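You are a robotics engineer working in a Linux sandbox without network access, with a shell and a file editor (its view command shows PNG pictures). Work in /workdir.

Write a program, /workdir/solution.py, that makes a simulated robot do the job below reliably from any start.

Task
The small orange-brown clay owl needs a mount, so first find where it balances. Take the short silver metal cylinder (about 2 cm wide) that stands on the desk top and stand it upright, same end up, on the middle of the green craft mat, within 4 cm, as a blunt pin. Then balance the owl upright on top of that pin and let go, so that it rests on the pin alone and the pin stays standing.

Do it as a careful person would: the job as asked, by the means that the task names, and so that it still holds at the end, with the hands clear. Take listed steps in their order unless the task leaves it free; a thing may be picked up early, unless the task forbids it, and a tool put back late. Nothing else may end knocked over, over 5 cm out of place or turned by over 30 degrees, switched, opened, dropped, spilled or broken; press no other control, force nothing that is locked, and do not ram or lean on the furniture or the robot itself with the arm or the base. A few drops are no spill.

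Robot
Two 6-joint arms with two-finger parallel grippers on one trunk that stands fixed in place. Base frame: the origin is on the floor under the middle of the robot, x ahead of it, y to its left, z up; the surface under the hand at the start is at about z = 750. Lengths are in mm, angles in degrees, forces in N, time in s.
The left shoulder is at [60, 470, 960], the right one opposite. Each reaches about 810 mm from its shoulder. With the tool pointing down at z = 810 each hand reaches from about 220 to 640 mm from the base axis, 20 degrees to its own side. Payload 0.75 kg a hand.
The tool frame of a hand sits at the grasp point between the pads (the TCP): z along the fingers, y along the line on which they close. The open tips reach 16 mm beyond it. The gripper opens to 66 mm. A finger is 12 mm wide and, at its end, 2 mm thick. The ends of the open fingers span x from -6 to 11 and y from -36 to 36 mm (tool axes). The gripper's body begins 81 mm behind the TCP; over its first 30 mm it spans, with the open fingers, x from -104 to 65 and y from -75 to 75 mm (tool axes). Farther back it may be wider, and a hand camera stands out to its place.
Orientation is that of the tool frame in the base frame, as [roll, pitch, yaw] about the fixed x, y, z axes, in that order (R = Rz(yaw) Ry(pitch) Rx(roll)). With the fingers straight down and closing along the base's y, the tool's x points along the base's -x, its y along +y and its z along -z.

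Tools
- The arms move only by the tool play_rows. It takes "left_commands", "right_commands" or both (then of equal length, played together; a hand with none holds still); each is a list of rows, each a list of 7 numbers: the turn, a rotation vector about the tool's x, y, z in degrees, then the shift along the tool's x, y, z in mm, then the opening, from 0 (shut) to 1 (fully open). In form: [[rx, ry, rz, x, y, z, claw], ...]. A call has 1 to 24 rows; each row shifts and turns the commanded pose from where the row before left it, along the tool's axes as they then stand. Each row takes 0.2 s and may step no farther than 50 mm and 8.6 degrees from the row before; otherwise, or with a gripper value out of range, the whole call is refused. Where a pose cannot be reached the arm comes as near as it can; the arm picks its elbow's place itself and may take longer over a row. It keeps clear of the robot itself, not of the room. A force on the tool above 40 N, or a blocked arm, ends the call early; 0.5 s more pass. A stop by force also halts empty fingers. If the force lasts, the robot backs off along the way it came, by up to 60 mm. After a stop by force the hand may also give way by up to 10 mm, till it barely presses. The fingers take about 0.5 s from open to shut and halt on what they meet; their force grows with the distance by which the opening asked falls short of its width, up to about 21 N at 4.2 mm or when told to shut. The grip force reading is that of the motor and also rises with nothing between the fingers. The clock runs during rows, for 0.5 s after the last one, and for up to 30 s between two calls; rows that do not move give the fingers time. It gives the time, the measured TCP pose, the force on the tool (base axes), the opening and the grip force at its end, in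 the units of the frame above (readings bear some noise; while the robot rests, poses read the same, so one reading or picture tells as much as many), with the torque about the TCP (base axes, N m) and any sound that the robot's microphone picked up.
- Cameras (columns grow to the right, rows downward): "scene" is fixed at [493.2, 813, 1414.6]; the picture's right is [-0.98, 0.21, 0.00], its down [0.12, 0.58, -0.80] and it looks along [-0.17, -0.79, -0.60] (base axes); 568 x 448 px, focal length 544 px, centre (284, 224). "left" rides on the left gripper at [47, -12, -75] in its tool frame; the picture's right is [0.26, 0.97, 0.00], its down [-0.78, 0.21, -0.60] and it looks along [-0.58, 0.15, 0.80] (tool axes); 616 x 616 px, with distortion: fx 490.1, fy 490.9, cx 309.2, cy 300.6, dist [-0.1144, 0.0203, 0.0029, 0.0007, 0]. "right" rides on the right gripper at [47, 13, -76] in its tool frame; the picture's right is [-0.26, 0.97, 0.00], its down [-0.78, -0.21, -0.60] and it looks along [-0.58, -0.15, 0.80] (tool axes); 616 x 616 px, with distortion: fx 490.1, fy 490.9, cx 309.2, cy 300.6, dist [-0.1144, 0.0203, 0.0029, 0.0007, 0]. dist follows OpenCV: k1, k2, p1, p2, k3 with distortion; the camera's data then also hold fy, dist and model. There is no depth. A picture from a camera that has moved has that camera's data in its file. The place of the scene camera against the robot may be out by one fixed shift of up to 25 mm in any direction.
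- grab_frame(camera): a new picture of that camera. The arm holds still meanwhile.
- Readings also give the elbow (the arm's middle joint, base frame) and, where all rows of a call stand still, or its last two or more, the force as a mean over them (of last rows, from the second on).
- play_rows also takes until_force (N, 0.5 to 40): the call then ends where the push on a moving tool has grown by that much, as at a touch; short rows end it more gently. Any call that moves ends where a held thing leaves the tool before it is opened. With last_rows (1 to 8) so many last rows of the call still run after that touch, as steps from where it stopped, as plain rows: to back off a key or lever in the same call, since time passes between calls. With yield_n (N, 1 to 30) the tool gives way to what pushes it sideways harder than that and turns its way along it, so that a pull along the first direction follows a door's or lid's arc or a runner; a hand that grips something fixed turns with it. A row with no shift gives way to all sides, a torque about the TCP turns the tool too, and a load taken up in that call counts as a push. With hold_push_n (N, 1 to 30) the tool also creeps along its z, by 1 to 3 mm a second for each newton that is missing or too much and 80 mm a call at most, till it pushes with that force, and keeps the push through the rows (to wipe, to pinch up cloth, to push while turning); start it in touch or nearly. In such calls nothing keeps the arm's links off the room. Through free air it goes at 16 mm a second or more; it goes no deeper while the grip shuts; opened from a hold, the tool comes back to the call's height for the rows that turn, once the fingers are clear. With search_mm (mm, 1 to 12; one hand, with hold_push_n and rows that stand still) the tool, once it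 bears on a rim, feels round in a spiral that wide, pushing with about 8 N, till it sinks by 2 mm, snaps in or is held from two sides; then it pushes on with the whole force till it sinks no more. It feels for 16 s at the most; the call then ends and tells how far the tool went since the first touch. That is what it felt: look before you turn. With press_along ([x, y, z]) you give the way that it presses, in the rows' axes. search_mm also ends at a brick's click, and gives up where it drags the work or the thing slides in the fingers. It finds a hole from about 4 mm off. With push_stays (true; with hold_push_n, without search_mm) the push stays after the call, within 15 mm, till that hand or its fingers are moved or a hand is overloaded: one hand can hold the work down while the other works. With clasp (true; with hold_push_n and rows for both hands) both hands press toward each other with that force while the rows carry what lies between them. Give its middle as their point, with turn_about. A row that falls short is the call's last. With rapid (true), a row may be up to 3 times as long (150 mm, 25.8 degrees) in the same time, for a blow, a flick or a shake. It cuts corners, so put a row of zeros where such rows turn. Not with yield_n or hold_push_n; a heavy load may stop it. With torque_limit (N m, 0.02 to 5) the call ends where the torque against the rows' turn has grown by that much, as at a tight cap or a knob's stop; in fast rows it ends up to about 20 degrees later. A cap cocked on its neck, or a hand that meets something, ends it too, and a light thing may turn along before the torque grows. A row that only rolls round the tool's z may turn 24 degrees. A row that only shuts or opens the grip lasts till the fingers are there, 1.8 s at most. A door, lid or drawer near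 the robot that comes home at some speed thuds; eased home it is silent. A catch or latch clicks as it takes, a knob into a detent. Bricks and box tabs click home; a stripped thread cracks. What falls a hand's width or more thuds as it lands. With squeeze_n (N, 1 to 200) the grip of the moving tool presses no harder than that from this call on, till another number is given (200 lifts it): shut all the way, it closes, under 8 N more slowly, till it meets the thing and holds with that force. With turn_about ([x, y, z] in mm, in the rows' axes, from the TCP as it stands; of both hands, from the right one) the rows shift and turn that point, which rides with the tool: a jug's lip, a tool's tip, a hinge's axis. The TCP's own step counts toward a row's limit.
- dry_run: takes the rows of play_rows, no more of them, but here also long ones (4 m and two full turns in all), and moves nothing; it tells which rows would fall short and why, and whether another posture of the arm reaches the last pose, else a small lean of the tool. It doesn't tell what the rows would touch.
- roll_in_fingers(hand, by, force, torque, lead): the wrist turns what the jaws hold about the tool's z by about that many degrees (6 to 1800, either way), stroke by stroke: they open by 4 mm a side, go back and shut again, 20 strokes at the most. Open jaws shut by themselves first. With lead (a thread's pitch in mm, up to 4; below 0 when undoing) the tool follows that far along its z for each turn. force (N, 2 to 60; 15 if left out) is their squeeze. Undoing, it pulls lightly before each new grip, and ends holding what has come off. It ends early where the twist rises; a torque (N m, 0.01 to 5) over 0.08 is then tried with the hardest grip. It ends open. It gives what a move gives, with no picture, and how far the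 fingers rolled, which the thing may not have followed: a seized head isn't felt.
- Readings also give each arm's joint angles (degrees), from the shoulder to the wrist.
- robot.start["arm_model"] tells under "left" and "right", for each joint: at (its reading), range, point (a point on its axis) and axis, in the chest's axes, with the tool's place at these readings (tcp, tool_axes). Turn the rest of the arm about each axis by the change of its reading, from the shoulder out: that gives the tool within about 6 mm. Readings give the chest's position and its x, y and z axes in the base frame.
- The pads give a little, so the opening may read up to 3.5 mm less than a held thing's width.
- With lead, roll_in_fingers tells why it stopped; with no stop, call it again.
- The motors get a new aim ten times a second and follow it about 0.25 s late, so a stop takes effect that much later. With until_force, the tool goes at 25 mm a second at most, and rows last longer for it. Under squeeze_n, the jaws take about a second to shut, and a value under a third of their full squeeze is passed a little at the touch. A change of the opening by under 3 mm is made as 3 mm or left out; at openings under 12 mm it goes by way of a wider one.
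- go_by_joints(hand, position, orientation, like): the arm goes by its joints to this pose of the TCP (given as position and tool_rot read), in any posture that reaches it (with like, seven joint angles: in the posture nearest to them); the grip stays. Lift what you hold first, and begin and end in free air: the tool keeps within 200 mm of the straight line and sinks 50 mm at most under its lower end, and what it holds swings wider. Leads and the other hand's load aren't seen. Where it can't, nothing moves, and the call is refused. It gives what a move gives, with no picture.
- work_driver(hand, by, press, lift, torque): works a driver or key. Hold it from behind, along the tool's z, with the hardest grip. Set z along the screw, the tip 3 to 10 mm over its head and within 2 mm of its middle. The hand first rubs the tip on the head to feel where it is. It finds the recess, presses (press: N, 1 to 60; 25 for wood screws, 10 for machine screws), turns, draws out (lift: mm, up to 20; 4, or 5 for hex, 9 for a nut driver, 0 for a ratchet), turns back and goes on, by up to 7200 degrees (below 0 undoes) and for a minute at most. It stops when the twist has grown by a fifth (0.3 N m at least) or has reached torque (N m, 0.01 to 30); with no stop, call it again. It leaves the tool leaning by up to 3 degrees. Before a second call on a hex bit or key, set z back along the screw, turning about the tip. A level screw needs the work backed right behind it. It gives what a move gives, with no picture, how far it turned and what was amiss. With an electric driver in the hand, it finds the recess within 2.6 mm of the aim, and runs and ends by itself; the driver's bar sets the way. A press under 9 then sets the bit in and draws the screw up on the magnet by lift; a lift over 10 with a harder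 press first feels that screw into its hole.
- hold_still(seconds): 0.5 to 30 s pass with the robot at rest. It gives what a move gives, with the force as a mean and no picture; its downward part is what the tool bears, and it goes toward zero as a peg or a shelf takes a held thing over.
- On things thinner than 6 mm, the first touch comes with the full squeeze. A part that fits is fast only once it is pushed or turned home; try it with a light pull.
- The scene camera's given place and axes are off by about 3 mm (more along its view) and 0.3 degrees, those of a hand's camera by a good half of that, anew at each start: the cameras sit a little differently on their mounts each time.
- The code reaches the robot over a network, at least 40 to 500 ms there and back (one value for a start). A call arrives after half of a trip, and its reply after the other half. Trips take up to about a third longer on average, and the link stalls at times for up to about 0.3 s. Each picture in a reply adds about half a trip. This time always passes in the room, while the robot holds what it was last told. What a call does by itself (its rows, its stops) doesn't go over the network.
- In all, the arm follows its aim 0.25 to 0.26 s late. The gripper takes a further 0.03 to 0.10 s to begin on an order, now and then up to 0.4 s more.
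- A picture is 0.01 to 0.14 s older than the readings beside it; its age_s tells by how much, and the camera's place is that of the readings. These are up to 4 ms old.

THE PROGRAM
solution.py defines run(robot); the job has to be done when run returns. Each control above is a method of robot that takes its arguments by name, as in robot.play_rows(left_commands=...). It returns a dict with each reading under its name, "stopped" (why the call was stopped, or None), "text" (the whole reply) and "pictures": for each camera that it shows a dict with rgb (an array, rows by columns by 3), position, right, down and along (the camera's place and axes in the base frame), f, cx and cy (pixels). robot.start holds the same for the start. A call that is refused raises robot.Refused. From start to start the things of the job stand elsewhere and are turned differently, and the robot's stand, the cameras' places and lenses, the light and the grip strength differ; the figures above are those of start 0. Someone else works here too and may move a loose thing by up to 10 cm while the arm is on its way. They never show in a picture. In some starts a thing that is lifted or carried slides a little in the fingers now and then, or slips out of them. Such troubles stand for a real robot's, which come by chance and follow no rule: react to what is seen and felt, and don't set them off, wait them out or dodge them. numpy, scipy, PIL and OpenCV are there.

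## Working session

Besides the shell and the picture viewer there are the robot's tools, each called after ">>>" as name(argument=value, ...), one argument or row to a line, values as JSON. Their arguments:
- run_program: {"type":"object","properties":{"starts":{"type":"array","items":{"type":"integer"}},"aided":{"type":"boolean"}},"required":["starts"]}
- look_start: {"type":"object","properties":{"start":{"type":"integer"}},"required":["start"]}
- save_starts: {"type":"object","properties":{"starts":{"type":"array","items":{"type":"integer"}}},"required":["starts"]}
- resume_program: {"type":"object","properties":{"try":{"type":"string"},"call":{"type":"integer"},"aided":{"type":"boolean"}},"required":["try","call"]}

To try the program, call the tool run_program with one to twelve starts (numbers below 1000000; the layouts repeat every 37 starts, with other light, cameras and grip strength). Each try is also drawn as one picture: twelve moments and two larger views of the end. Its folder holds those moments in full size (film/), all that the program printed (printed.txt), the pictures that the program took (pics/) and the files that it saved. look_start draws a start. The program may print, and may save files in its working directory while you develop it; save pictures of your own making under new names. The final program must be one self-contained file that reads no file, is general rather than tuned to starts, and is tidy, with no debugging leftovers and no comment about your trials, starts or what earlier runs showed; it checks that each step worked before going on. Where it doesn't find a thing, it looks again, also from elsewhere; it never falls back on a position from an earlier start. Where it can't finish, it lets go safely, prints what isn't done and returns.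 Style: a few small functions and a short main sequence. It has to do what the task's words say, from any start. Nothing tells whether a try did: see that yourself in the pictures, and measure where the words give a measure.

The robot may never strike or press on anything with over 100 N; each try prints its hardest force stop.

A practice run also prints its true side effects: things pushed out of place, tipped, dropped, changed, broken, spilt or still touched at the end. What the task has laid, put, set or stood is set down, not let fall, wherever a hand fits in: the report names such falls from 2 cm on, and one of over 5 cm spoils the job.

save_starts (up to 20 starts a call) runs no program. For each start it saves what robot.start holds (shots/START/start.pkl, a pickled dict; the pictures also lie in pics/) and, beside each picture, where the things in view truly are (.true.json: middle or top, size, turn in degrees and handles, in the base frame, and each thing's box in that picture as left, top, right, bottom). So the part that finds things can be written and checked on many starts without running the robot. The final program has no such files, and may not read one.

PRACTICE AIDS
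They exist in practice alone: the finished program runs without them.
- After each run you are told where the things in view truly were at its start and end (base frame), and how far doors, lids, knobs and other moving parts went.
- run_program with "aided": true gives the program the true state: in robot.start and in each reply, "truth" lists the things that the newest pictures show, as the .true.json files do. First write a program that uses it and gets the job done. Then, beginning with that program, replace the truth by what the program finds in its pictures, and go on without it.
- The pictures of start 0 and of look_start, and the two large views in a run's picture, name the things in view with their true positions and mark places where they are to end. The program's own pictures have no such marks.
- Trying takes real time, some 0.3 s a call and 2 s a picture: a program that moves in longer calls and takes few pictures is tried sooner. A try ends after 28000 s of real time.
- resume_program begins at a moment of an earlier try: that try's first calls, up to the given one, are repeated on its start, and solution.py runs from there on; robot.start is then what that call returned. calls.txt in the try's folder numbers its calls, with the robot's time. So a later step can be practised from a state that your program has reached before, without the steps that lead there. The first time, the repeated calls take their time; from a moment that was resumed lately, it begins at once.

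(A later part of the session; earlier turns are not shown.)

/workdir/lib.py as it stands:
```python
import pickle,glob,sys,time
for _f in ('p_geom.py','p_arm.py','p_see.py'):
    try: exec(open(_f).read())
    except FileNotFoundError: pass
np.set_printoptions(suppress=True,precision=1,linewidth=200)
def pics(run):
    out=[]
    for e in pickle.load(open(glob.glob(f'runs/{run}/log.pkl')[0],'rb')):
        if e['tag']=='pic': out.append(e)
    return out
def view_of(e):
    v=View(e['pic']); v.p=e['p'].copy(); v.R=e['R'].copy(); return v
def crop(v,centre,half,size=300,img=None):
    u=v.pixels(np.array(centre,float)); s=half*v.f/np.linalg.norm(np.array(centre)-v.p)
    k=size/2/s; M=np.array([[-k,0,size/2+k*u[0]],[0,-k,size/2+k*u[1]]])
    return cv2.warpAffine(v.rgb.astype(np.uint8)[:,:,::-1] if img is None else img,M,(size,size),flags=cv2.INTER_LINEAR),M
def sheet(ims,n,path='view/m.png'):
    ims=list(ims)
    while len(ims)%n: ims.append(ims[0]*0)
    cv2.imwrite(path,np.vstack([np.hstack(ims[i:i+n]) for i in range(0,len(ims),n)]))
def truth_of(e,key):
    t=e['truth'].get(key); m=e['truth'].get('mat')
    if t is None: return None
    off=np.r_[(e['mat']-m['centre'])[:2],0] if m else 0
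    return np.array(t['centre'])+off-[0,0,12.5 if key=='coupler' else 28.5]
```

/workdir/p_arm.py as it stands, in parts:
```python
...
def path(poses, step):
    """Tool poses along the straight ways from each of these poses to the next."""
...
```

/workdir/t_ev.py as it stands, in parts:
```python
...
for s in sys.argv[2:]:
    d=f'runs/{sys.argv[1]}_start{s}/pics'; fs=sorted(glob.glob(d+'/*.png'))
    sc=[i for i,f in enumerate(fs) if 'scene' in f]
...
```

View /workdir/view/m.png

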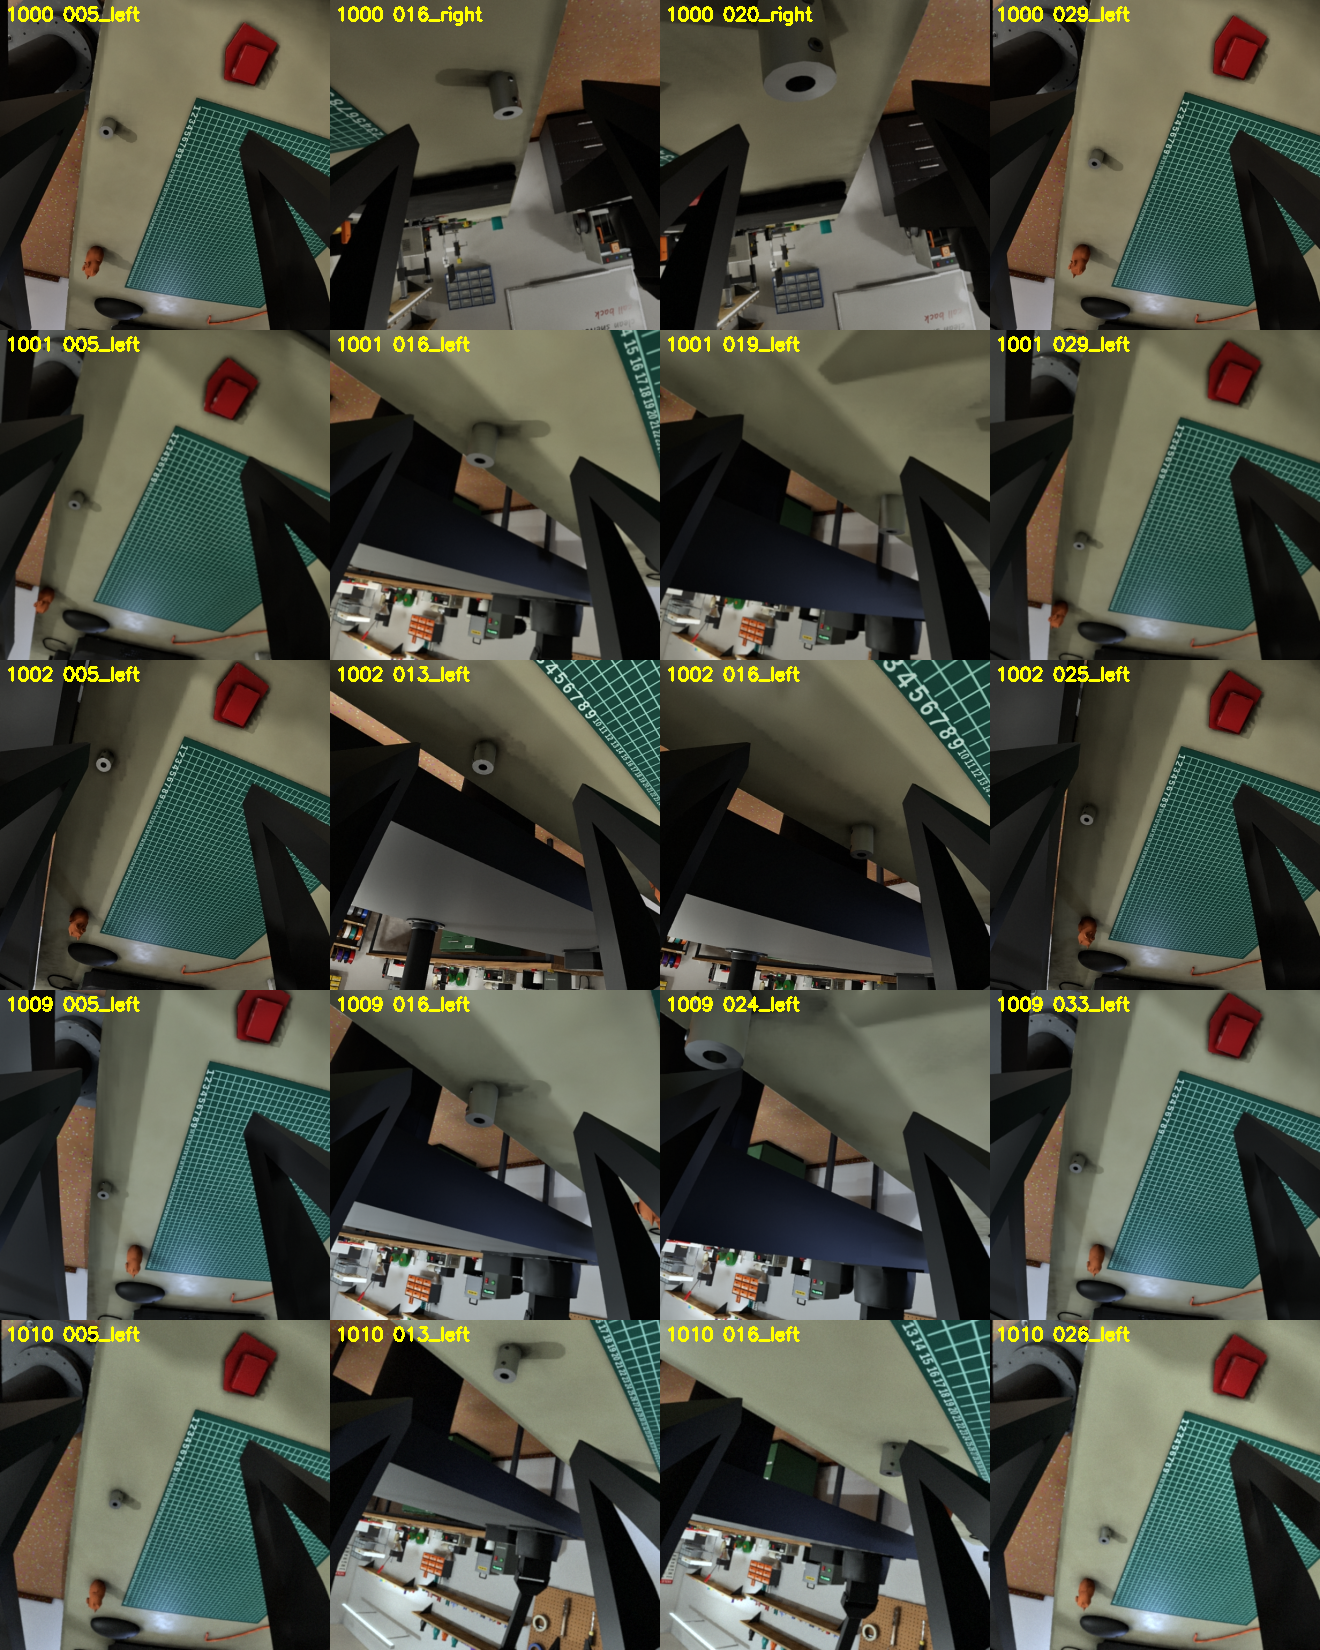

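>>> run_program(
  starts=[1012,1013,1014,1015,1016,1017,1018,1019,1020,1021,1022,1023],
)

```text
start 1012: the program ran to its end; ended at 330 s after 229 calls; force stops 0; side effects: none; picture: runs/041_start1012/film.png
truly, at the start (base frame, mm): shaft coupler middle [285.0, 147.0, 762.0], turned -78.0 degrees; green craft mat middle [545.0, 22.0, 751.0], turned -90.0 degrees; clay owl middle [268.0, 35.0, 778.0], turned 169.0 degrees; motor mount middle [399.0, 340.0, 758.0], turned -90.0 degrees; laptop lid middle [390.0, 620.0, 774.0], turned to -0.0 degrees (shut 0.0, open 115.0); laptop middle [390.0, 620.0, 758.0], turned -90.0 degrees; usb hub middle [600.0, 580.0, 765.0], turned -90.0 degrees; usb cable middle [744.0, 374.0, 753.0]; computer mouse middle [365.0, -328.0, 765.0], turned -96.0 degrees
truly, at the end (base frame, mm): shaft coupler middle [538.0, 20.0, 764.0], turned 7.0 degrees; green craft mat middle [545.0, 22.0, 751.0], turned -90.0 degrees; clay owl middle [538.0, 21.0, 805.0], turned -155.0 degrees; filament tube middle [556.0, -394.0, 1097.0]; computer mouse middle [365.0, -328.0, 765.0], turned -96.0 degrees; motor mount middle [399.0, 340.0, 758.0], turned -90.0 degrees; belt tension knob middle [305.0, -587.0, 800.0], turned to 0.0 degrees (shut 0.0, open 360.0); desk printer print head middle [537.0, -554.0, 924.0], slid to 0.0 (shut 0.0, open 140.0); short black lead middle [289.0, -586.0, 752.0]; laptop lid middle [390.0, 620.0, 774.0], turned to -0.0 degrees (shut 0.0, open 115.0)
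truly, parts that move: laptop lid turns from 0 (shut) to 115 (open) degrees: -0 at the start, -0 to -0 on the way, -0 at the end; belt tension knob turns from 0 (shut) to 360 (open) degrees: 0 at the start, 0 to 0 on the way, 0 at the end; desk printer gantry slides from 0 (shut) to 240 (open) mm: -0 at the start, -0 to -0 on the way, -0 at the end; desk printer print head slides from 0 (shut) to 140 (open) mm: 0 at the start, 0 to 0 on the way, 0 at the end; desk printer bed slides from 0 (shut) to 110 (open) mm: 0 at the start, 0 to 0 on the way, 0 at the end; green organiser box left clip turns from 0 (shut) to 80 (open) degrees: 0 at the start, 0 to 0 on the way, 0 at the end; green organiser box right clip turns from 0 (shut) to 80 (open) degrees: 0 at the start, 0 to 0 on the way, 0 at the end; blue spring clamp jaw turns from 0 (shut) to 38 (open) degrees: -0 at the start, -0 to -0 on the way, -0 at the end
Trouble: the owl is not where it was
Trouble: the left hand was stopped: stopped in row 8 (left hand): the held thing left the tool; the commanded pose is now the measured one
Done: the owl rests on the cylinder in the middle of the mat.

start 1013: the program ran to its end; ended at 253 s after 204 calls; force stops 0; side effects: none; picture: runs/041_start1013/film.png
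truly, at the start (base frame, mm): shaft coupler middle [253.0, 48.0, 762.0], turned -57.0 degrees; green craft mat middle [545.0, -78.0, 751.0], turned -90.0 degrees; clay owl middle [316.0, -273.0, 778.0], turned 179.0 degrees; motor mount middle [399.0, 240.0, 758.0], turned -90.0 degrees; computer mouse middle [365.0, -428.0, 765.0], turned -96.0 degrees; filament tube middle [556.0, -494.0, 1097.0]
truly, at the end (base frame, mm): shaft coupler middle [537.0, -78.0, 764.0], turned -84.0 degrees; green craft mat middle [545.0, -78.0, 751.0], turned -90.0 degrees; clay owl middle [535.0, -76.0, 805.0], turned -167.0 degrees; computer mouse middle [365.0, -428.0, 765.0], turned -96.0 degrees; filament tube middle [556.0, -494.0, 1097.0]; motor mount middle [399.0, 240.0, 758.0], turned -90.0 degrees; laptop lid middle [390.0, 520.0, 774.0], turned to -0.0 degrees (shut 0.0, open 115.0); laptop middle [390.0, 520.0, 758.0], turned -90.0 degrees
truly, parts that move: laptop lid turns from 0 (shut) to 115 (open) degrees: -0 at the start, -0 to -0 on the way, -0 at the end; belt tension knob turns from 0 (shut) to 360 (open) degrees: 0 at the start, 0 to 0 on the way, 0 at the end; desk printer gantry slides from 0 (shut) to 240 (open) mm: -0 at the start, -0 to -0 on the way, -0 at the end; green organiser box right clip turns from 0 (shut) to 80 (open) degrees: 0 at the start, 0 to 0 on the way, 0 at the end; green organiser box left clip turns from 0 (shut) to 80 (open) degrees: 0 at the start, 0 to 0 on the way, 0 at the end; blue spring clamp jaw turns from 0 (shut) to 38 (open) degrees: -0 at the start, -0 to -0 on the way, -0 at the end; green organiser box lid turns from 0 (shut) to 110 (open) degrees: -0 at the start, -0 to -0 on the way, -0 at the end; grey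 spring clamp jaw turns from 0 (shut) to 38 (open) degrees: -0 at the start, -0 to -0 on the way, -0 at the end
Trouble: the cylinder is not where it was
Trouble: the owl has slid in the fingers
Done: the owl rests on the cylinder in the middle of the mat.

start 1014: the program ran to its end; ended at 133 s after 149 calls; force stops 0; side effects: none; picture: runs/041_start1014/film.png
truly, at the start (base frame, mm): shaft coupler middle [253.0, 86.0, 762.0], turned 53.0 degrees; green craft mat middle [495.0, -28.0, 751.0], turned -90.0 degrees; clay owl middle [235.0, -35.0, 778.0], turned 51.0 degrees; motor mount middle [349.0, 290.0, 758.0], turned -90.0 degrees; computer mouse middle [315.0, -378.0, 765.0], turned -96.0 degrees; filament tube middle [506.0, -444.0, 1097.0]; usb cable middle [694.0, 324.0, 753.0]; laptop lid middle [340.0, 570.0, 774.0], turned to -0.0 degrees (shut 0.0, open 115.0)
truly, at the end (base frame, mm): shaft coupler middle [490.0, -31.0, 764.0], turned 123.0 degrees; green craft mat middle [495.0, -28.0, 751.0], turned -90.0 degrees; clay owl middle [490.0, -31.0, 805.0], turned -35.0 degrees; filament tube middle [506.0, -444.0, 1097.0]; computer mouse middle [315.0, -378.0, 765.0], turned -96.0 degrees; motor mount middle [349.0, 290.0, 758.0], turned -90.0 degrees; laptop lid middle [340.0, 570.0, 774.0], turned to -0.0 degrees (shut 0.0, open 115.0); desk printer print head middle [487.0, -604.0, 924.0], slid to 0.0 (shut 0.0, open 140.0); belt tension knob middle [255.0, -637.0, 800.0], turned to 0.0 degrees (shut 0.0, open 360.0); short black lead middle [239.0, -636.0, 752.0]; desk printer gantry middle [541.0, -604.0, 896.0], slid to -0.0 (shut 0.0, open 240.0)
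truly, parts that move: laptop lid turns from 0 (shut) to 115 (open) degrees: -0 at the start, -0 to -0 on the way, -0 at the end; desk printer print head slides from 0 (shut) to 140 (open) mm: 0 at the start, 0 to 0 on the way, 0 at the end; belt tension knob turns from 0 (shut) to 360 (open) degrees: 0 at the start, 0 to 0 on the way, 0 at the end; desk printer gantry slides from 0 (shut) to 240 (open) mm: -0 at the start, -0 to -0 on the way, -0 at the end; desk printer bed slides from 0 (shut) to 110 (open) mm: 0 at the start, 0 to 0 on the way, 0 at the end; green organiser box left clip turns from 0 (shut) to 80 (open) degrees: 0 at the start, 0 to 0 on the way, 0 at the end; green organiser box right clip turns from 0 (shut) to 80 (open) degrees: 0 at the start, 0 to 0 on the way, 0 at the end; green organiser box lid turns from 0 (shut) to 110 (open) degrees: -0 at the start, -0 to -0 on the way, -0 at the end
Done: the owl rests on the cylinder in the middle of the mat.

start 1015: the program ran to its end; ended at 172 s after 175 calls; force stops 0; side effects: none; picture: runs/041_start1015/film.png
truly, at the start (base frame, mm): shaft coupler middle [288.0, 168.0, 762.0], turned -17.0 degrees; green craft mat middle [545.0, 22.0, 751.0], turned -90.0 degrees; clay owl middle [268.0, -142.0, 778.0], turned 9.0 degrees; motor mount middle [399.0, 340.0, 758.0], turned -90.0 degrees; filament tube middle [556.0, -394.0, 1097.0]; computer mouse middle [365.0, -328.0, 765.0], turned -96.0 degrees; feeder tube middle [705.0, -335.0, 1129.0]
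truly, at the end (base frame, mm): shaft coupler middle [535.0, 21.0, 764.0], turned 80.0 degrees; green craft mat middle [545.0, 22.0, 751.0], turned -90.0 degrees; clay owl middle [535.0, 21.0, 805.0], turned 127.0 degrees; filament tube middle [556.0, -394.0, 1097.0]; computer mouse middle [365.0, -328.0, 765.0], turned -96.0 degrees; motor mount middle [399.0, 340.0, 758.0], turned -90.0 degrees; belt tension knob middle [305.0, -587.0, 800.0], turned to 0.0 degrees (shut 0.0, open 360.0); desk printer print head middle [537.0, -554.0, 924.0], slid to 0.0 (shut 0.0, open 140.0); short black lead middle [289.0, -586.0, 752.0]; laptop lid middle [390.0, 620.0, 774.0], turned to -0.0 degrees (shut 0.0, open 115.0); print head cable middle [596.0, -597.0, 1103.0]; desk printer gantry middle [591.0, -554.0, 896.0], slid to -0.0 (shut 0.0, open 240.0)
truly, parts that move: laptop lid turns from 0 (shut) to 115 (open) degrees: -0 at the start, -0 to -0 on the way, -0 at the end; belt tension knob turns from 0 (shut) to 360 (open) degrees: 0 at the start, 0 to 0 on the way, 0 at the end; desk printer print head slides from 0 (shut) to 140 (open) mm: 0 at the start, 0 to 0 on the way, 0 at the end; desk printer gantry slides from 0 (shut) to 240 (open) mm: -0 at the start, -0 to -0 on the way, -0 at the end; desk printer bed slides from 0 (shut) to 110 (open) mm: 0 at the start, 0 to 0 on the way, 0 at the end; green organiser box right clip turns from 0 (shut) to 80 (open) degrees: 0 at the start, 0 to 0 on the way, 0 at the end; green organiser box lid turns from 0 (shut) to 110 (open) degrees: -0 at the start, -0 to -0 on the way, -0 at the end; grey spring clamp jaw turns from 0 (shut) to 38 (open) degrees: -0 at the start, -0 to -0 on the way, -0 at the end
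Trouble: the owl is not where it was
Done: the owl rests on the cylinder in the middle of the mat.

start 1016: the program ran to its end; ended at 167 s after 163 calls; force stops 0; side effects: none; picture: runs/041_start1016/film.png
truly, at the start (base frame, mm): shaft coupler middle [227.0, 93.0, 762.0], turned 169.0 degrees; green craft mat middle [495.0, 22.0, 751.0], turned -90.0 degrees; clay owl middle [213.0, -145.0, 778.0], turned -141.0 degrees; computer mouse middle [315.0, -328.0, 765.0], turned -96.0 degrees; motor mount middle [349.0, 340.0, 758.0], turned -90.0 degrees; filament tube middle [506.0, -394.0, 1097.0]; feeder tube middle [655.0, -335.0, 1129.0]
truly, at the end (base frame, mm): shaft coupler middle [488.0, 20.0, 764.0], turned -86.0 degrees; green craft mat middle [495.0, 22.0, 751.0], turned -90.0 degrees; clay owl middle [489.0, 20.0, 805.0], turned 105.0 degrees; filament tube middle [506.0, -394.0, 1097.0]; computer mouse middle [315.0, -328.0, 765.0], turned -96.0 degrees; motor mount middle [349.0, 340.0, 758.0], turned -90.0 degrees; desk printer print head middle [487.0, -554.0, 924.0], slid to 0.0 (shut 0.0, open 140.0); belt tension knob middle [255.0, -587.0, 800.0], turned to 0.0 degrees (shut 0.0, open 360.0); short black lead middle [239.0, -586.0, 752.0]; print head cable middle [546.0, -597.0, 1103.0]; desk printer gantry middle [541.0, -554.0, 896.0], slid to -0.0 (shut 0.0, open 240.0); feeder tube middle [655.0, -335.0, 1129.0]; black build plate middle [480.0, -599.0, 854.0], turned -90.0 degrees; desk printer bed middle [488.0, -597.0, 846.0], slid to 0.0 (shut 0.0, open 110.0)
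truly, parts that move: laptop lid turns from 0 (shut) to 115 (open) degrees: -0 at the start, -0 to -0 on the way, -0 at the end; desk printer print head slides from 0 (shut) to 140 (open) mm: 0 at the start, 0 to 0 on the way, 0 at the end; belt tension knob turns from 0 (shut) to 360 (open) degrees: 0 at the start, 0 to 0 on the way, 0 at the end; desk printer gantry slides from 0 (shut) to 240 (open) mm: -0 at the start, -0 to -0 on the way, -0 at the end; desk printer bed slides from 0 (shut) to 110 (open) mm: 0 at the start, 0 to 0 on the way, 0 at the end; green organiser box left clip turns from 0 (shut) to 80 (open) degrees: 0 at the start, 0 to 0 on the way, 0 at the end; green organiser box right clip turns from 0 (shut) to 80 (open) degrees: 0 at the start, 0 to 0 on the way, 0 at the end; green organiser box lid turns from 0 (shut) to 110 (open) degrees: -0 at the start, -0 to -0 on the way, -0 at the end
Done: the owl rests on the cylinder in the middle of the mat.

start 1017: the program ran to its end; ended at 161 s after 139 calls; force stops 0; side effects: none; picture: runs/041_start1017/film.png
truly, at the start (base frame, mm): shaft coupler middle [247.0, 86.0, 762.0], turned -147.0 degrees; green craft mat middle [545.0, -78.0, 751.0], turned -90.0 degrees; clay owl middle [320.0, -329.0, 778.0], turned -171.0 degrees; filament tube middle [556.0, -494.0, 1097.0]; computer mouse middle [365.0, -428.0, 765.0], turned -96.0 degrees; feeder tube middle [705.0, -435.0, 1129.0]; desk printer print head middle [537.0, -654.0, 924.0], slid to 0.0 (shut 0.0, open 140.0); motor mount middle [399.0, 240.0, 758.0], turned -90.0 degrees; desk printer gantry middle [591.0, -654.0, 896.0], slid to -0.0 (shut 0.0, open 240.0); orange test lead middle [744.0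, -360.0, 753.0]; black build plate middle [530.0, -699.0, 854.0], turned -90.0 degrees; desk printer bed middle [538.0, -696.0, 846.0], slid to 0.0 (shut 0.0, open 110.0)
truly, at the end (base frame, mm): shaft coupler middle [538.0, -76.0, 764.0], turned 141.0 degrees; green craft mat middle [545.0, -78.0, 751.0], turned -90.0 degrees; clay owl middle [539.0, -74.0, 805.0], turned 138.0 degrees; computer mouse middle [365.0, -428.0, 765.0], turned -96.0 degrees; filament tube middle [556.0, -494.0, 1097.0]; motor mount middle [399.0, 240.0, 758.0], turned -90.0 degrees; laptop lid middle [390.0, 520.0, 774.0], turned to -0.0 degrees (shut 0.0, open 115.0)
truly, parts that move: desk printer print head slides from 0 (shut) to 140 (open) mm: 0 at the start, 0 to 0 on the way, 0 at the end; desk printer gantry slides from 0 (shut) to 240 (open) mm: -0 at the start, -0 to -0 on the way, -0 at the end; desk printer bed slides from 0 (shut) to 110 (open) mm: 0 at the start, 0 to 0 on the way, 0 at the end; laptop lid turns from 0 (shut) to 115 (open) degrees: -0 at the start, -0 to -0 on the way, -0 at the end; belt tension knob turns from 0 (shut) to 360 (open) degrees: 0 at the start, 0 to 0 on the way, 0 at the end; green organiser box right clip turns from 0 (shut) to 80 (open) degrees: 0 at the start, 0 to 0 on the way, 0 at the end; green organiser box lid turns from 0 (shut) to 110 (open) degrees: -0 at the start, -0 to -0 on the way, -0 at the end; grey spring clamp jaw turns from 0 (shut) to 38 (open) degrees: -0 at the start, -0 to -0 on the way, -0 at the end
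Done: the owl rests on the cylinder in the middle of the mat.

start 1018: the program ran to its end; ended at 253 s after 208 calls; force stops 0; side effects: none; picture: runs/041_start1018/film.png
truly, at the start (base frame, mm): shaft coupler middle [304.0, 175.0, 762.0], turned -137.0 degrees; green craft mat middle [545.0, 72.0, 751.0], turned -90.0 degrees; clay owl middle [293.0, -160.0, 778.0], turned -157.0 degrees; computer mouse middle [365.0, -278.0, 765.0], turned -96.0 degrees; motor mount middle [399.0, 390.0, 758.0], turned -90.0 degrees; filament tube middle [556.0, -344.0, 1097.0]; feeder tube middle [705.0, -285.0, 1129.0]
truly, at the end (base frame, mm): shaft coupler middle [539.0, 73.0, 764.0], turned -59.0 degrees; green craft mat middle [545.0, 72.0, 751.0], turned -90.0 degrees; clay owl middle [540.0, 72.0, 805.0], turned 158.0 degrees; filament tube middle [556.0, -344.0, 1097.0]; computer mouse middle [365.0, -278.0, 765.0], turned -96.0 degrees; belt tension knob middle [305.0, -537.0, 800.0], turned to 0.0 degrees (shut 0.0, open 360.0); motor mount middle [399.0, 390.0, 758.0], turned -90.0 degrees; desk printer print head middle [537.0, -504.0, 924.0], slid to 0.0 (shut 0.0, open 140.0); short black lead middle [289.0, -536.0, 752.0]; black build plate middle [530.0, -549.0, 854.0], turned -90.0 degrees; desk printer gantry middle [591.0, -504.0, 896.0], slid to -0.0 (shut 0.0, open 240.0); desk printer bed middle [538.0, -547.0, 846.0], slid to 0.0 (shut 0.0, open 110.0)
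truly, parts that move: desk printer gantry slides from 0 (shut) to 240 (open) mm: -0 at the start, -0 to -0 on the way, -0 at the end; desk printer bed slides from 0 (shut) to 110 (open) mm: 0 at the start, 0 to 0 on the way, 0 at the end; laptop lid turns from 0 (shut) to 115 (open) degrees: -0 at the start, -0 to -0 on the way, -0 at the end; belt tension knob turns from 0 (shut) to 360 (open) degrees: 0 at the start, 0 to 0 on the way, 0 at the end; desk printer print head slides from 0 (shut) to 140 (open) mm: 0 at the start, 0 to 0 on the way, 0 at the end; green organiser box lid turns from 0 (shut) to 110 (open) degrees: -0 at the start, -0 to -0 on the way, -0 at the end; green organiser box right clip turns from 0 (shut) to 80 (open) degrees: 0 at the start, 0 to 0 on the way, 0 at the end; green organiser box left clip turns from 0 (shut) to 80 (open) degrees: 0 at the start, 0 to 0 on the way, 0 at the end
Trouble: the owl is not where it was
Done: the owl rests on the cylinder in the middle of the mat.

start 1019: the program ran to its end; ended at 207 s after 214 calls; force stops 0; side effects: none; picture: runs/041_start1019/film.png
truly, at the start (base frame, mm): shaft coupler middle [227.0, 159.0, 762.0], turned 136.0 degrees; green craft mat middle [495.0, 122.0, 751.0], turned -90.0 degrees; clay owl middle [230.0, -108.0, 778.0], turned 144.0 degrees; filament tube middle [506.0, -294.0, 1097.0]; computer mouse middle [315.0, -228.0, 765.0], turned -96.0 degrees; motor mount middle [349.0, 440.0, 758.0], turned -90.0 degrees; feeder tube middle [655.0, -235.0, 1129.0]; desk printer print head middle [487.0, -454.0, 924.0], slid to 0.0 (shut 0.0, open 140.0); orange test lead middle [694.0, -160.0, 753.0]; desk printer gantry middle [541.0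, -454.0, 896.0], slid to -0.0 (shut 0.0, open 240.0)
truly, at the end (base frame, mm): shaft coupler middle [487.0, 119.0, 764.0], turned -122.0 degrees; green craft mat middle [495.0, 122.0, 751.0], turned -90.0 degrees; clay owl middle [487.0, 118.0, 805.0], turned 74.0 degrees; filament tube middle [506.0, -294.0, 1097.0]; desk printer print head middle [487.0, -454.0, 924.0], slid to 0.0 (shut 0.0, open 140.0); belt tension knob middle [255.0, -487.0, 800.0], turned to 0.0 degrees (shut 0.0, open 360.0); computer mouse middle [316.0, -228.0, 765.0], turned -96.0 degrees; motor mount middle [349.0, 440.0, 758.0], turned -90.0 degrees; short black lead middle [239.0, -486.0, 752.0]; black build plate middle [480.0, -499.0, 854.0], turned -90.0 degrees; desk printer gantry middle [541.0, -454.0, 896.0], slid to -0.0 (shut 0.0, open 240.0); desk printer bed middle [488.0, -497.0, 846.0], slid to 0.0 (shut 0.0, open 110.0); feeder tube middle [655.0, -235.0, 1129.0]; desk printer print button middle [355.0, -699.0, 851.0], slid to -0.0 (shut 0.0, open 3.0)
truly, parts that move: desk printer print head slides from 0 (shut) to 140 (open) mm: 0 at the start, 0 to 0 on the way, 0 at the end; desk printer gantry slides from 0 (shut) to 240 (open) mm: -0 at the start, -0 to -0 on the way, -0 at the end; belt tension knob turns from 0 (shut) to 360 (open) degrees: 0 at the start, 0 to 0 on the way, 0 at the end; desk printer bed slides from 0 (shut) to 110 (open) mm: 0 at the start, 0 to 0 on the way, 0 at the end; desk printer print button slides from 0 (shut) to 3 (open) mm: -0 at the start, -0 to -0 on the way, -0 at the end; laptop lid turns from 0 (shut) to 115 (open) degrees: -0 at the start, -0 to -0 on the way, -0 at the end; green organiser box left clip turns from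 0 (shut) to 80 (open) degrees: 0 at the start, 0 to 0 on the way, 0 at the end; green organiser box right clip turns from 0 (shut) to 80 (open) degrees: 0 at the start, 0 to 0 on the way, 0 at the end
Trouble: the owl is not where it was
Done: the owl rests on the cylinder in the middle of the mat.

start 1020: the program ran to its end; ended at 179 s after 149 calls; force stops 0; side effects: none; picture: runs/041_start1020/film.png
truly, at the start (base frame, mm): shaft coupler middle [327.0, -18.0, 762.0], turned -112.0 degrees; green craft mat middle [595.0, -78.0, 751.0], turned -90.0 degrees; clay owl middle [383.0, -241.0, 778.0], turned 164.0 degrees; motor mount middle [449.0, 240.0, 758.0], turned -90.0 degrees; computer mouse middle [415.0, -428.0, 765.0], turned -96.0 degrees; filament tube middle [606.0, -494.0, 1097.0]
truly, at the end (base frame, mm): shaft coupler middle [587.0, -80.0, 764.0], turned 177.0 degrees; green craft mat middle [595.0, -78.0, 751.0], turned -90.0 degrees; clay owl middle [586.0, -80.0, 805.0], turned -138.0 degrees; computer mouse middle [415.0, -428.0, 765.0], turned -96.0 degrees; filament tube middle [606.0, -494.0, 1097.0]; motor mount middle [449.0, 240.0, 758.0], turned -90.0 degrees; laptop lid middle [440.0, 520.0, 774.0], turned to -0.0 degrees (shut 0.0, open 115.0); laptop middle [440.0, 520.0, 758.0], turned -90.0 degrees
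truly, parts that move: laptop lid turns from 0 (shut) to 115 (open) degrees: -0 at the start, -0 to -0 on the way, -0 at the end; desk printer gantry slides from 0 (shut) to 240 (open) mm: -0 at the start, -0 to -0 on the way, -0 at the end; desk printer bed slides from 0 (shut) to 110 (open) mm: 0 at the start, 0 to 0 on the way, 0 at the end; belt tension knob turns from 0 (shut) to 360 (open) degrees: 0 at the start, 0 to 0 on the way, 0 at the end; green organiser box left clip turns from 0 (shut) to 80 (open) degrees: 0 at the start, 0 to 0 on the way, 0 at the end; green organiser box right clip turns from 0 (shut) to 80 (open) degrees: 0 at the start, 0 to 0 on the way, 0 at the end; green organiser box lid turns from 0 (shut) to 110 (open) degrees: -0 at the start, -0 to -0 on the way, -0 at the end
Done: the owl rests on the cylinder in the middle of the mat.

start 1021: the program ran to its end; ended at 145 s after 144 calls; force stops 0; side effects: none; picture: runs/041_start1021/film.png
truly, at the start (base frame, mm): shaft coupler middle [271.0, 57.0, 762.0], turned 136.0 degrees; green craft mat middle [495.0, 72.0, 751.0], turned -90.0 degrees; clay owl middle [257.0, -21.0, 778.0], turned -69.0 degrees; computer mouse middle [315.0, -278.0, 765.0], turned -96.0 degrees; filament tube middle [506.0, -344.0, 1097.0]; motor mount middle [349.0, 390.0, 758.0], turned -90.0 degrees; feeder tube middle [655.0, -285.0, 1129.0]; desk printer print head middle [487.0, -504.0, 924.0], slid to 0.0 (shut 0.0, open 140.0)
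truly, at the end (base frame, mm): shaft coupler middle [485.0, 71.0, 764.0], turned -158.0 degrees; green craft mat middle [495.0, 72.0, 751.0], turned -90.0 degrees; clay owl middle [485.0, 70.0, 805.0], turned 18.0 degrees; filament tube middle [506.0, -344.0, 1097.0]; computer mouse middle [315.0, -278.0, 765.0], turned -96.0 degrees; desk printer print head middle [487.0, -504.0, 924.0], slid to 0.0 (shut 0.0, open 140.0); motor mount middle [349.0, 390.0, 758.0], turned -90.0 degrees; belt tension knob middle [255.0, -537.0, 800.0], turned to 0.0 degrees (shut 0.0, open 360.0); print head cable middle [546.0, -546.0, 1103.0]; short black lead middle [239.0, -536.0, 752.0]; desk printer gantry middle [541.0, -504.0, 896.0], slid to -0.0 (shut 0.0, open 240.0); black build plate middle [480.0, -549.0, 854.0], turned -90.0 degrees; desk printer bed middle [488.0, -546.0, 846.0], slid to 0.0 (shut 0.0, open 110.0); feeder tube middle [655.0, -285.0, 1129.0]
truly, parts that move: desk printer print head slides from 0 (shut) to 140 (open) mm: 0 at the start, 0 to 0 on the way, 0 at the end; belt tension knob turns from 0 (shut) to 360 (open) degrees: 0 at the start, 0 to 0 on the way, 0 at the end; desk printer gantry slides from 0 (shut) to 240 (open) mm: -0 at the start, -0 to -0 on the way, -0 at the end; desk printer bed slides from 0 (shut) to 110 (open) mm: 0 at the start, 0 to 0 on the way, 0 at the end; laptop lid turns from 0 (shut) to 115 (open) degrees: -0 at the start, -0 to -0 on the way, -0 at the end; green organiser box left clip turns from 0 (shut) to 80 (open) degrees: 0 at the start, 0 to 0 on the way, 0 at the end; blue spring clamp jaw turns from 0 (shut) to 38 (open) degrees: -0 at the start, -0 to -0 on the way, -0 at the end; green organiser box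 lid turns from 0 (shut) to 110 (open) degrees: -0 at the start, -0 to -0 on the way, -0 at the end
Done: the owl rests on the cylinder in the middle of the mat.

start 1022: the program ran to its end; ended at 209 s after 159 calls; force stops 0; side effects: none; picture: runs/041_start1022/film.png
truly, at the start (base frame, mm): shaft coupler middle [352.0, 236.0, 762.0], turned -82.0 degrees; green craft mat middle [595.0, 72.0, 751.0], turned -90.0 degrees; clay owl middle [342.0, -165.0, 778.0], turned -96.0 degrees; computer mouse middle [415.0, -278.0, 765.0], turned -96.0 degrees; motor mount middle [449.0, 390.0, 758.0], turned -90.0 degrees; filament tube middle [606.0, -344.0, 1097.0]
truly, at the end (base frame, mm): shaft coupler middle [588.0, 68.0, 764.0], turned -21.0 degrees; green craft mat middle [595.0, 72.0, 751.0], turned -90.0 degrees; clay owl middle [589.0, 68.0, 805.0], turned -75.0 degrees; filament tube middle [606.0, -344.0, 1097.0]; computer mouse middle [415.0, -278.0, 765.0], turned -96.0 degrees; belt tension knob middle [355.0, -537.0, 800.0], turned to 0.0 degrees (shut 0.0, open 360.0); motor mount middle [449.0, 390.0, 758.0], turned -90.0 degrees; short black lead middle [339.0, -536.0, 752.0]; desk printer print head middle [587.0, -504.0, 924.0], slid to 0.0 (shut 0.0, open 140.0)
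truly, parts that move: belt tension knob turns from 0 (shut) to 360 (open) degrees: 0 at the start, 0 to 0 on the way, 0 at the end; desk printer print head slides from 0 (shut) to 140 (open) mm: 0 at the start, 0 to 0 on the way, 0 at the end; laptop lid turns from 0 (shut) to 115 (open) degrees: -0 at the start, -0 to -0 on the way, -0 at the end; desk printer gantry slides from 0 (shut) to 240 (open) mm: -0 at the start, -0 to -0 on the way, -0 at the end; desk printer bed slides from 0 (shut) to 110 (open) mm: 0 at the start, 0 to 0 on the way, 0 at the end; green organiser box right clip turns from 0 (shut) to 80 (open) degrees: 0 at the start, 0 to 0 on the way, 0 at the end; green organiser box lid turns from 0 (shut) to 110 (open) degrees: -0 at the start, -0 to -0 on the way, -0 at the end; green organiser box left clip turns from 0 (shut) to 80 (open) degrees: 0 at the start, 0 to 0 on the way, 0 at the end
Trouble: the cylinder is not where it was
Done: the owl rests on the cylinder in the middle of the mat.

start 1023: the program ran to its end; ended at 224 s after 176 calls; force stops 0; side effects: none; picture: runs/041_start1023/film.png
truly, at the start (base frame, mm): shaft coupler middle [394.0, 69.0, 762.0], turned 50.0 degrees; green craft mat middle [595.0, -28.0, 751.0], turned -90.0 degrees; clay owl middle [341.0, -262.0, 778.0], turned -122.0 degrees; motor mount middle [449.0, 290.0, 758.0], turned -90.0 degrees; computer mouse middle [415.0, -378.0, 765.0], turned -96.0 degrees; filament tube middle [606.0, -444.0, 1097.0]
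truly, at the end (base frame, mm): shaft coupler middle [588.0, -27.0, 764.0], turned -12.0 degrees; green craft mat middle [595.0, -28.0, 751.0], turned -90.0 degrees; clay owl middle [587.0, -29.0, 805.0], turned -78.0 degrees; computer mouse middle [415.0, -378.0, 765.0], turned -96.0 degrees; filament tube middle [606.0, -444.0, 1097.0]; motor mount middle [449.0, 290.0, 758.0], turned -90.0 degrees; belt tension knob middle [355.0, -637.0, 800.0], turned to 0.0 degrees (shut 0.0, open 360.0); laptop lid middle [440.0, 570.0, 774.0], turned to -0.0 degrees (shut 0.0, open 115.0); short black lead middle [339.0, -636.0, 752.0]
truly, parts that move: laptop lid turns from 0 (shut) to 115 (open) degrees: -0 at the start, -0 to -0 on the way, -0 at the end; belt tension knob turns from 0 (shut) to 360 (open) degrees: 0 at the start, 0 to 0 on the way, 0 at the end; desk printer print head slides from 0 (shut) to 140 (open) mm: 0 at the start, 0 to 0 on the way, 0 at the end; desk printer gantry slides from 0 (shut) to 240 (open) mm: -0 at the start, -0 to -0 on the way, -0 at the end; desk printer bed slides from 0 (shut) to 110 (open) mm: 0 at the start, 0 to 0 on the way, 0 at the end; green organiser box left clip turns from 0 (shut) to 80 (open) degrees: 0 at the start, 0 to 0 on the way, 0 at the end; green organiser box right clip turns from 0 (shut) to 80 (open) degrees: 0 at the start, 0 to 0 on the way, 0 at the end; green organiser box lid turns from 0 (shut) to 110 (open) degrees: -0 at the start, -0 to -0 on the way, -0 at the end
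Trouble: the owl has slid in the fingers
Done: the owl rests on the cylinder in the middle of the mat.
```

```bash
cd /workdir && cat > t_ev2.py <<'EOF'
from lib import *
import os
ims=[]
for spec in sys.argv[2:]:
    s,k=spec.split(':'); k=int(k)
    d=f'runs/{sys.argv[1]}_start{s}/pics'; fs=sorted(glob.glob(d+'/*.png'))
    sc=[i for i,f in enumerate(fs) if 'scene' in f]; print(s,len(sc)-1,'rounds',[os.path.basename(fs[i])[:3] for i in sc])
    part=fs[sc[k]-2:sc[k]]+[fs[sc[k]+2],fs[sc[k]+3],fs[sc[k]+5]]
    for f in part:
        im=cv2.resize(cv2.imread(f),(300,300),interpolation=cv2.INTER_AREA); cv2.putText(im,s+' '+os.path.basename(f)[:-4],(5,20),0,.6,(0,255,255),2); ims.append(im)
sheet(ims,5)
EOF
python3 t_ev2.py 041 1012:3 1012:4 1015:3 1018:3 1019:3
```

```text
1012 6 rounds ['000', '003', '073', '094', '124', '168', '256']
1012 6 rounds ['000', '003', '073', '094', '124', '168', '256']
1015 4 rounds ['000', '003', '074', '094', '193']
1018 5 rounds ['000', '003', '077', '098', '158', '232']
1019 5 rounds ['000', '003', '076', '096', '164', '235']
```

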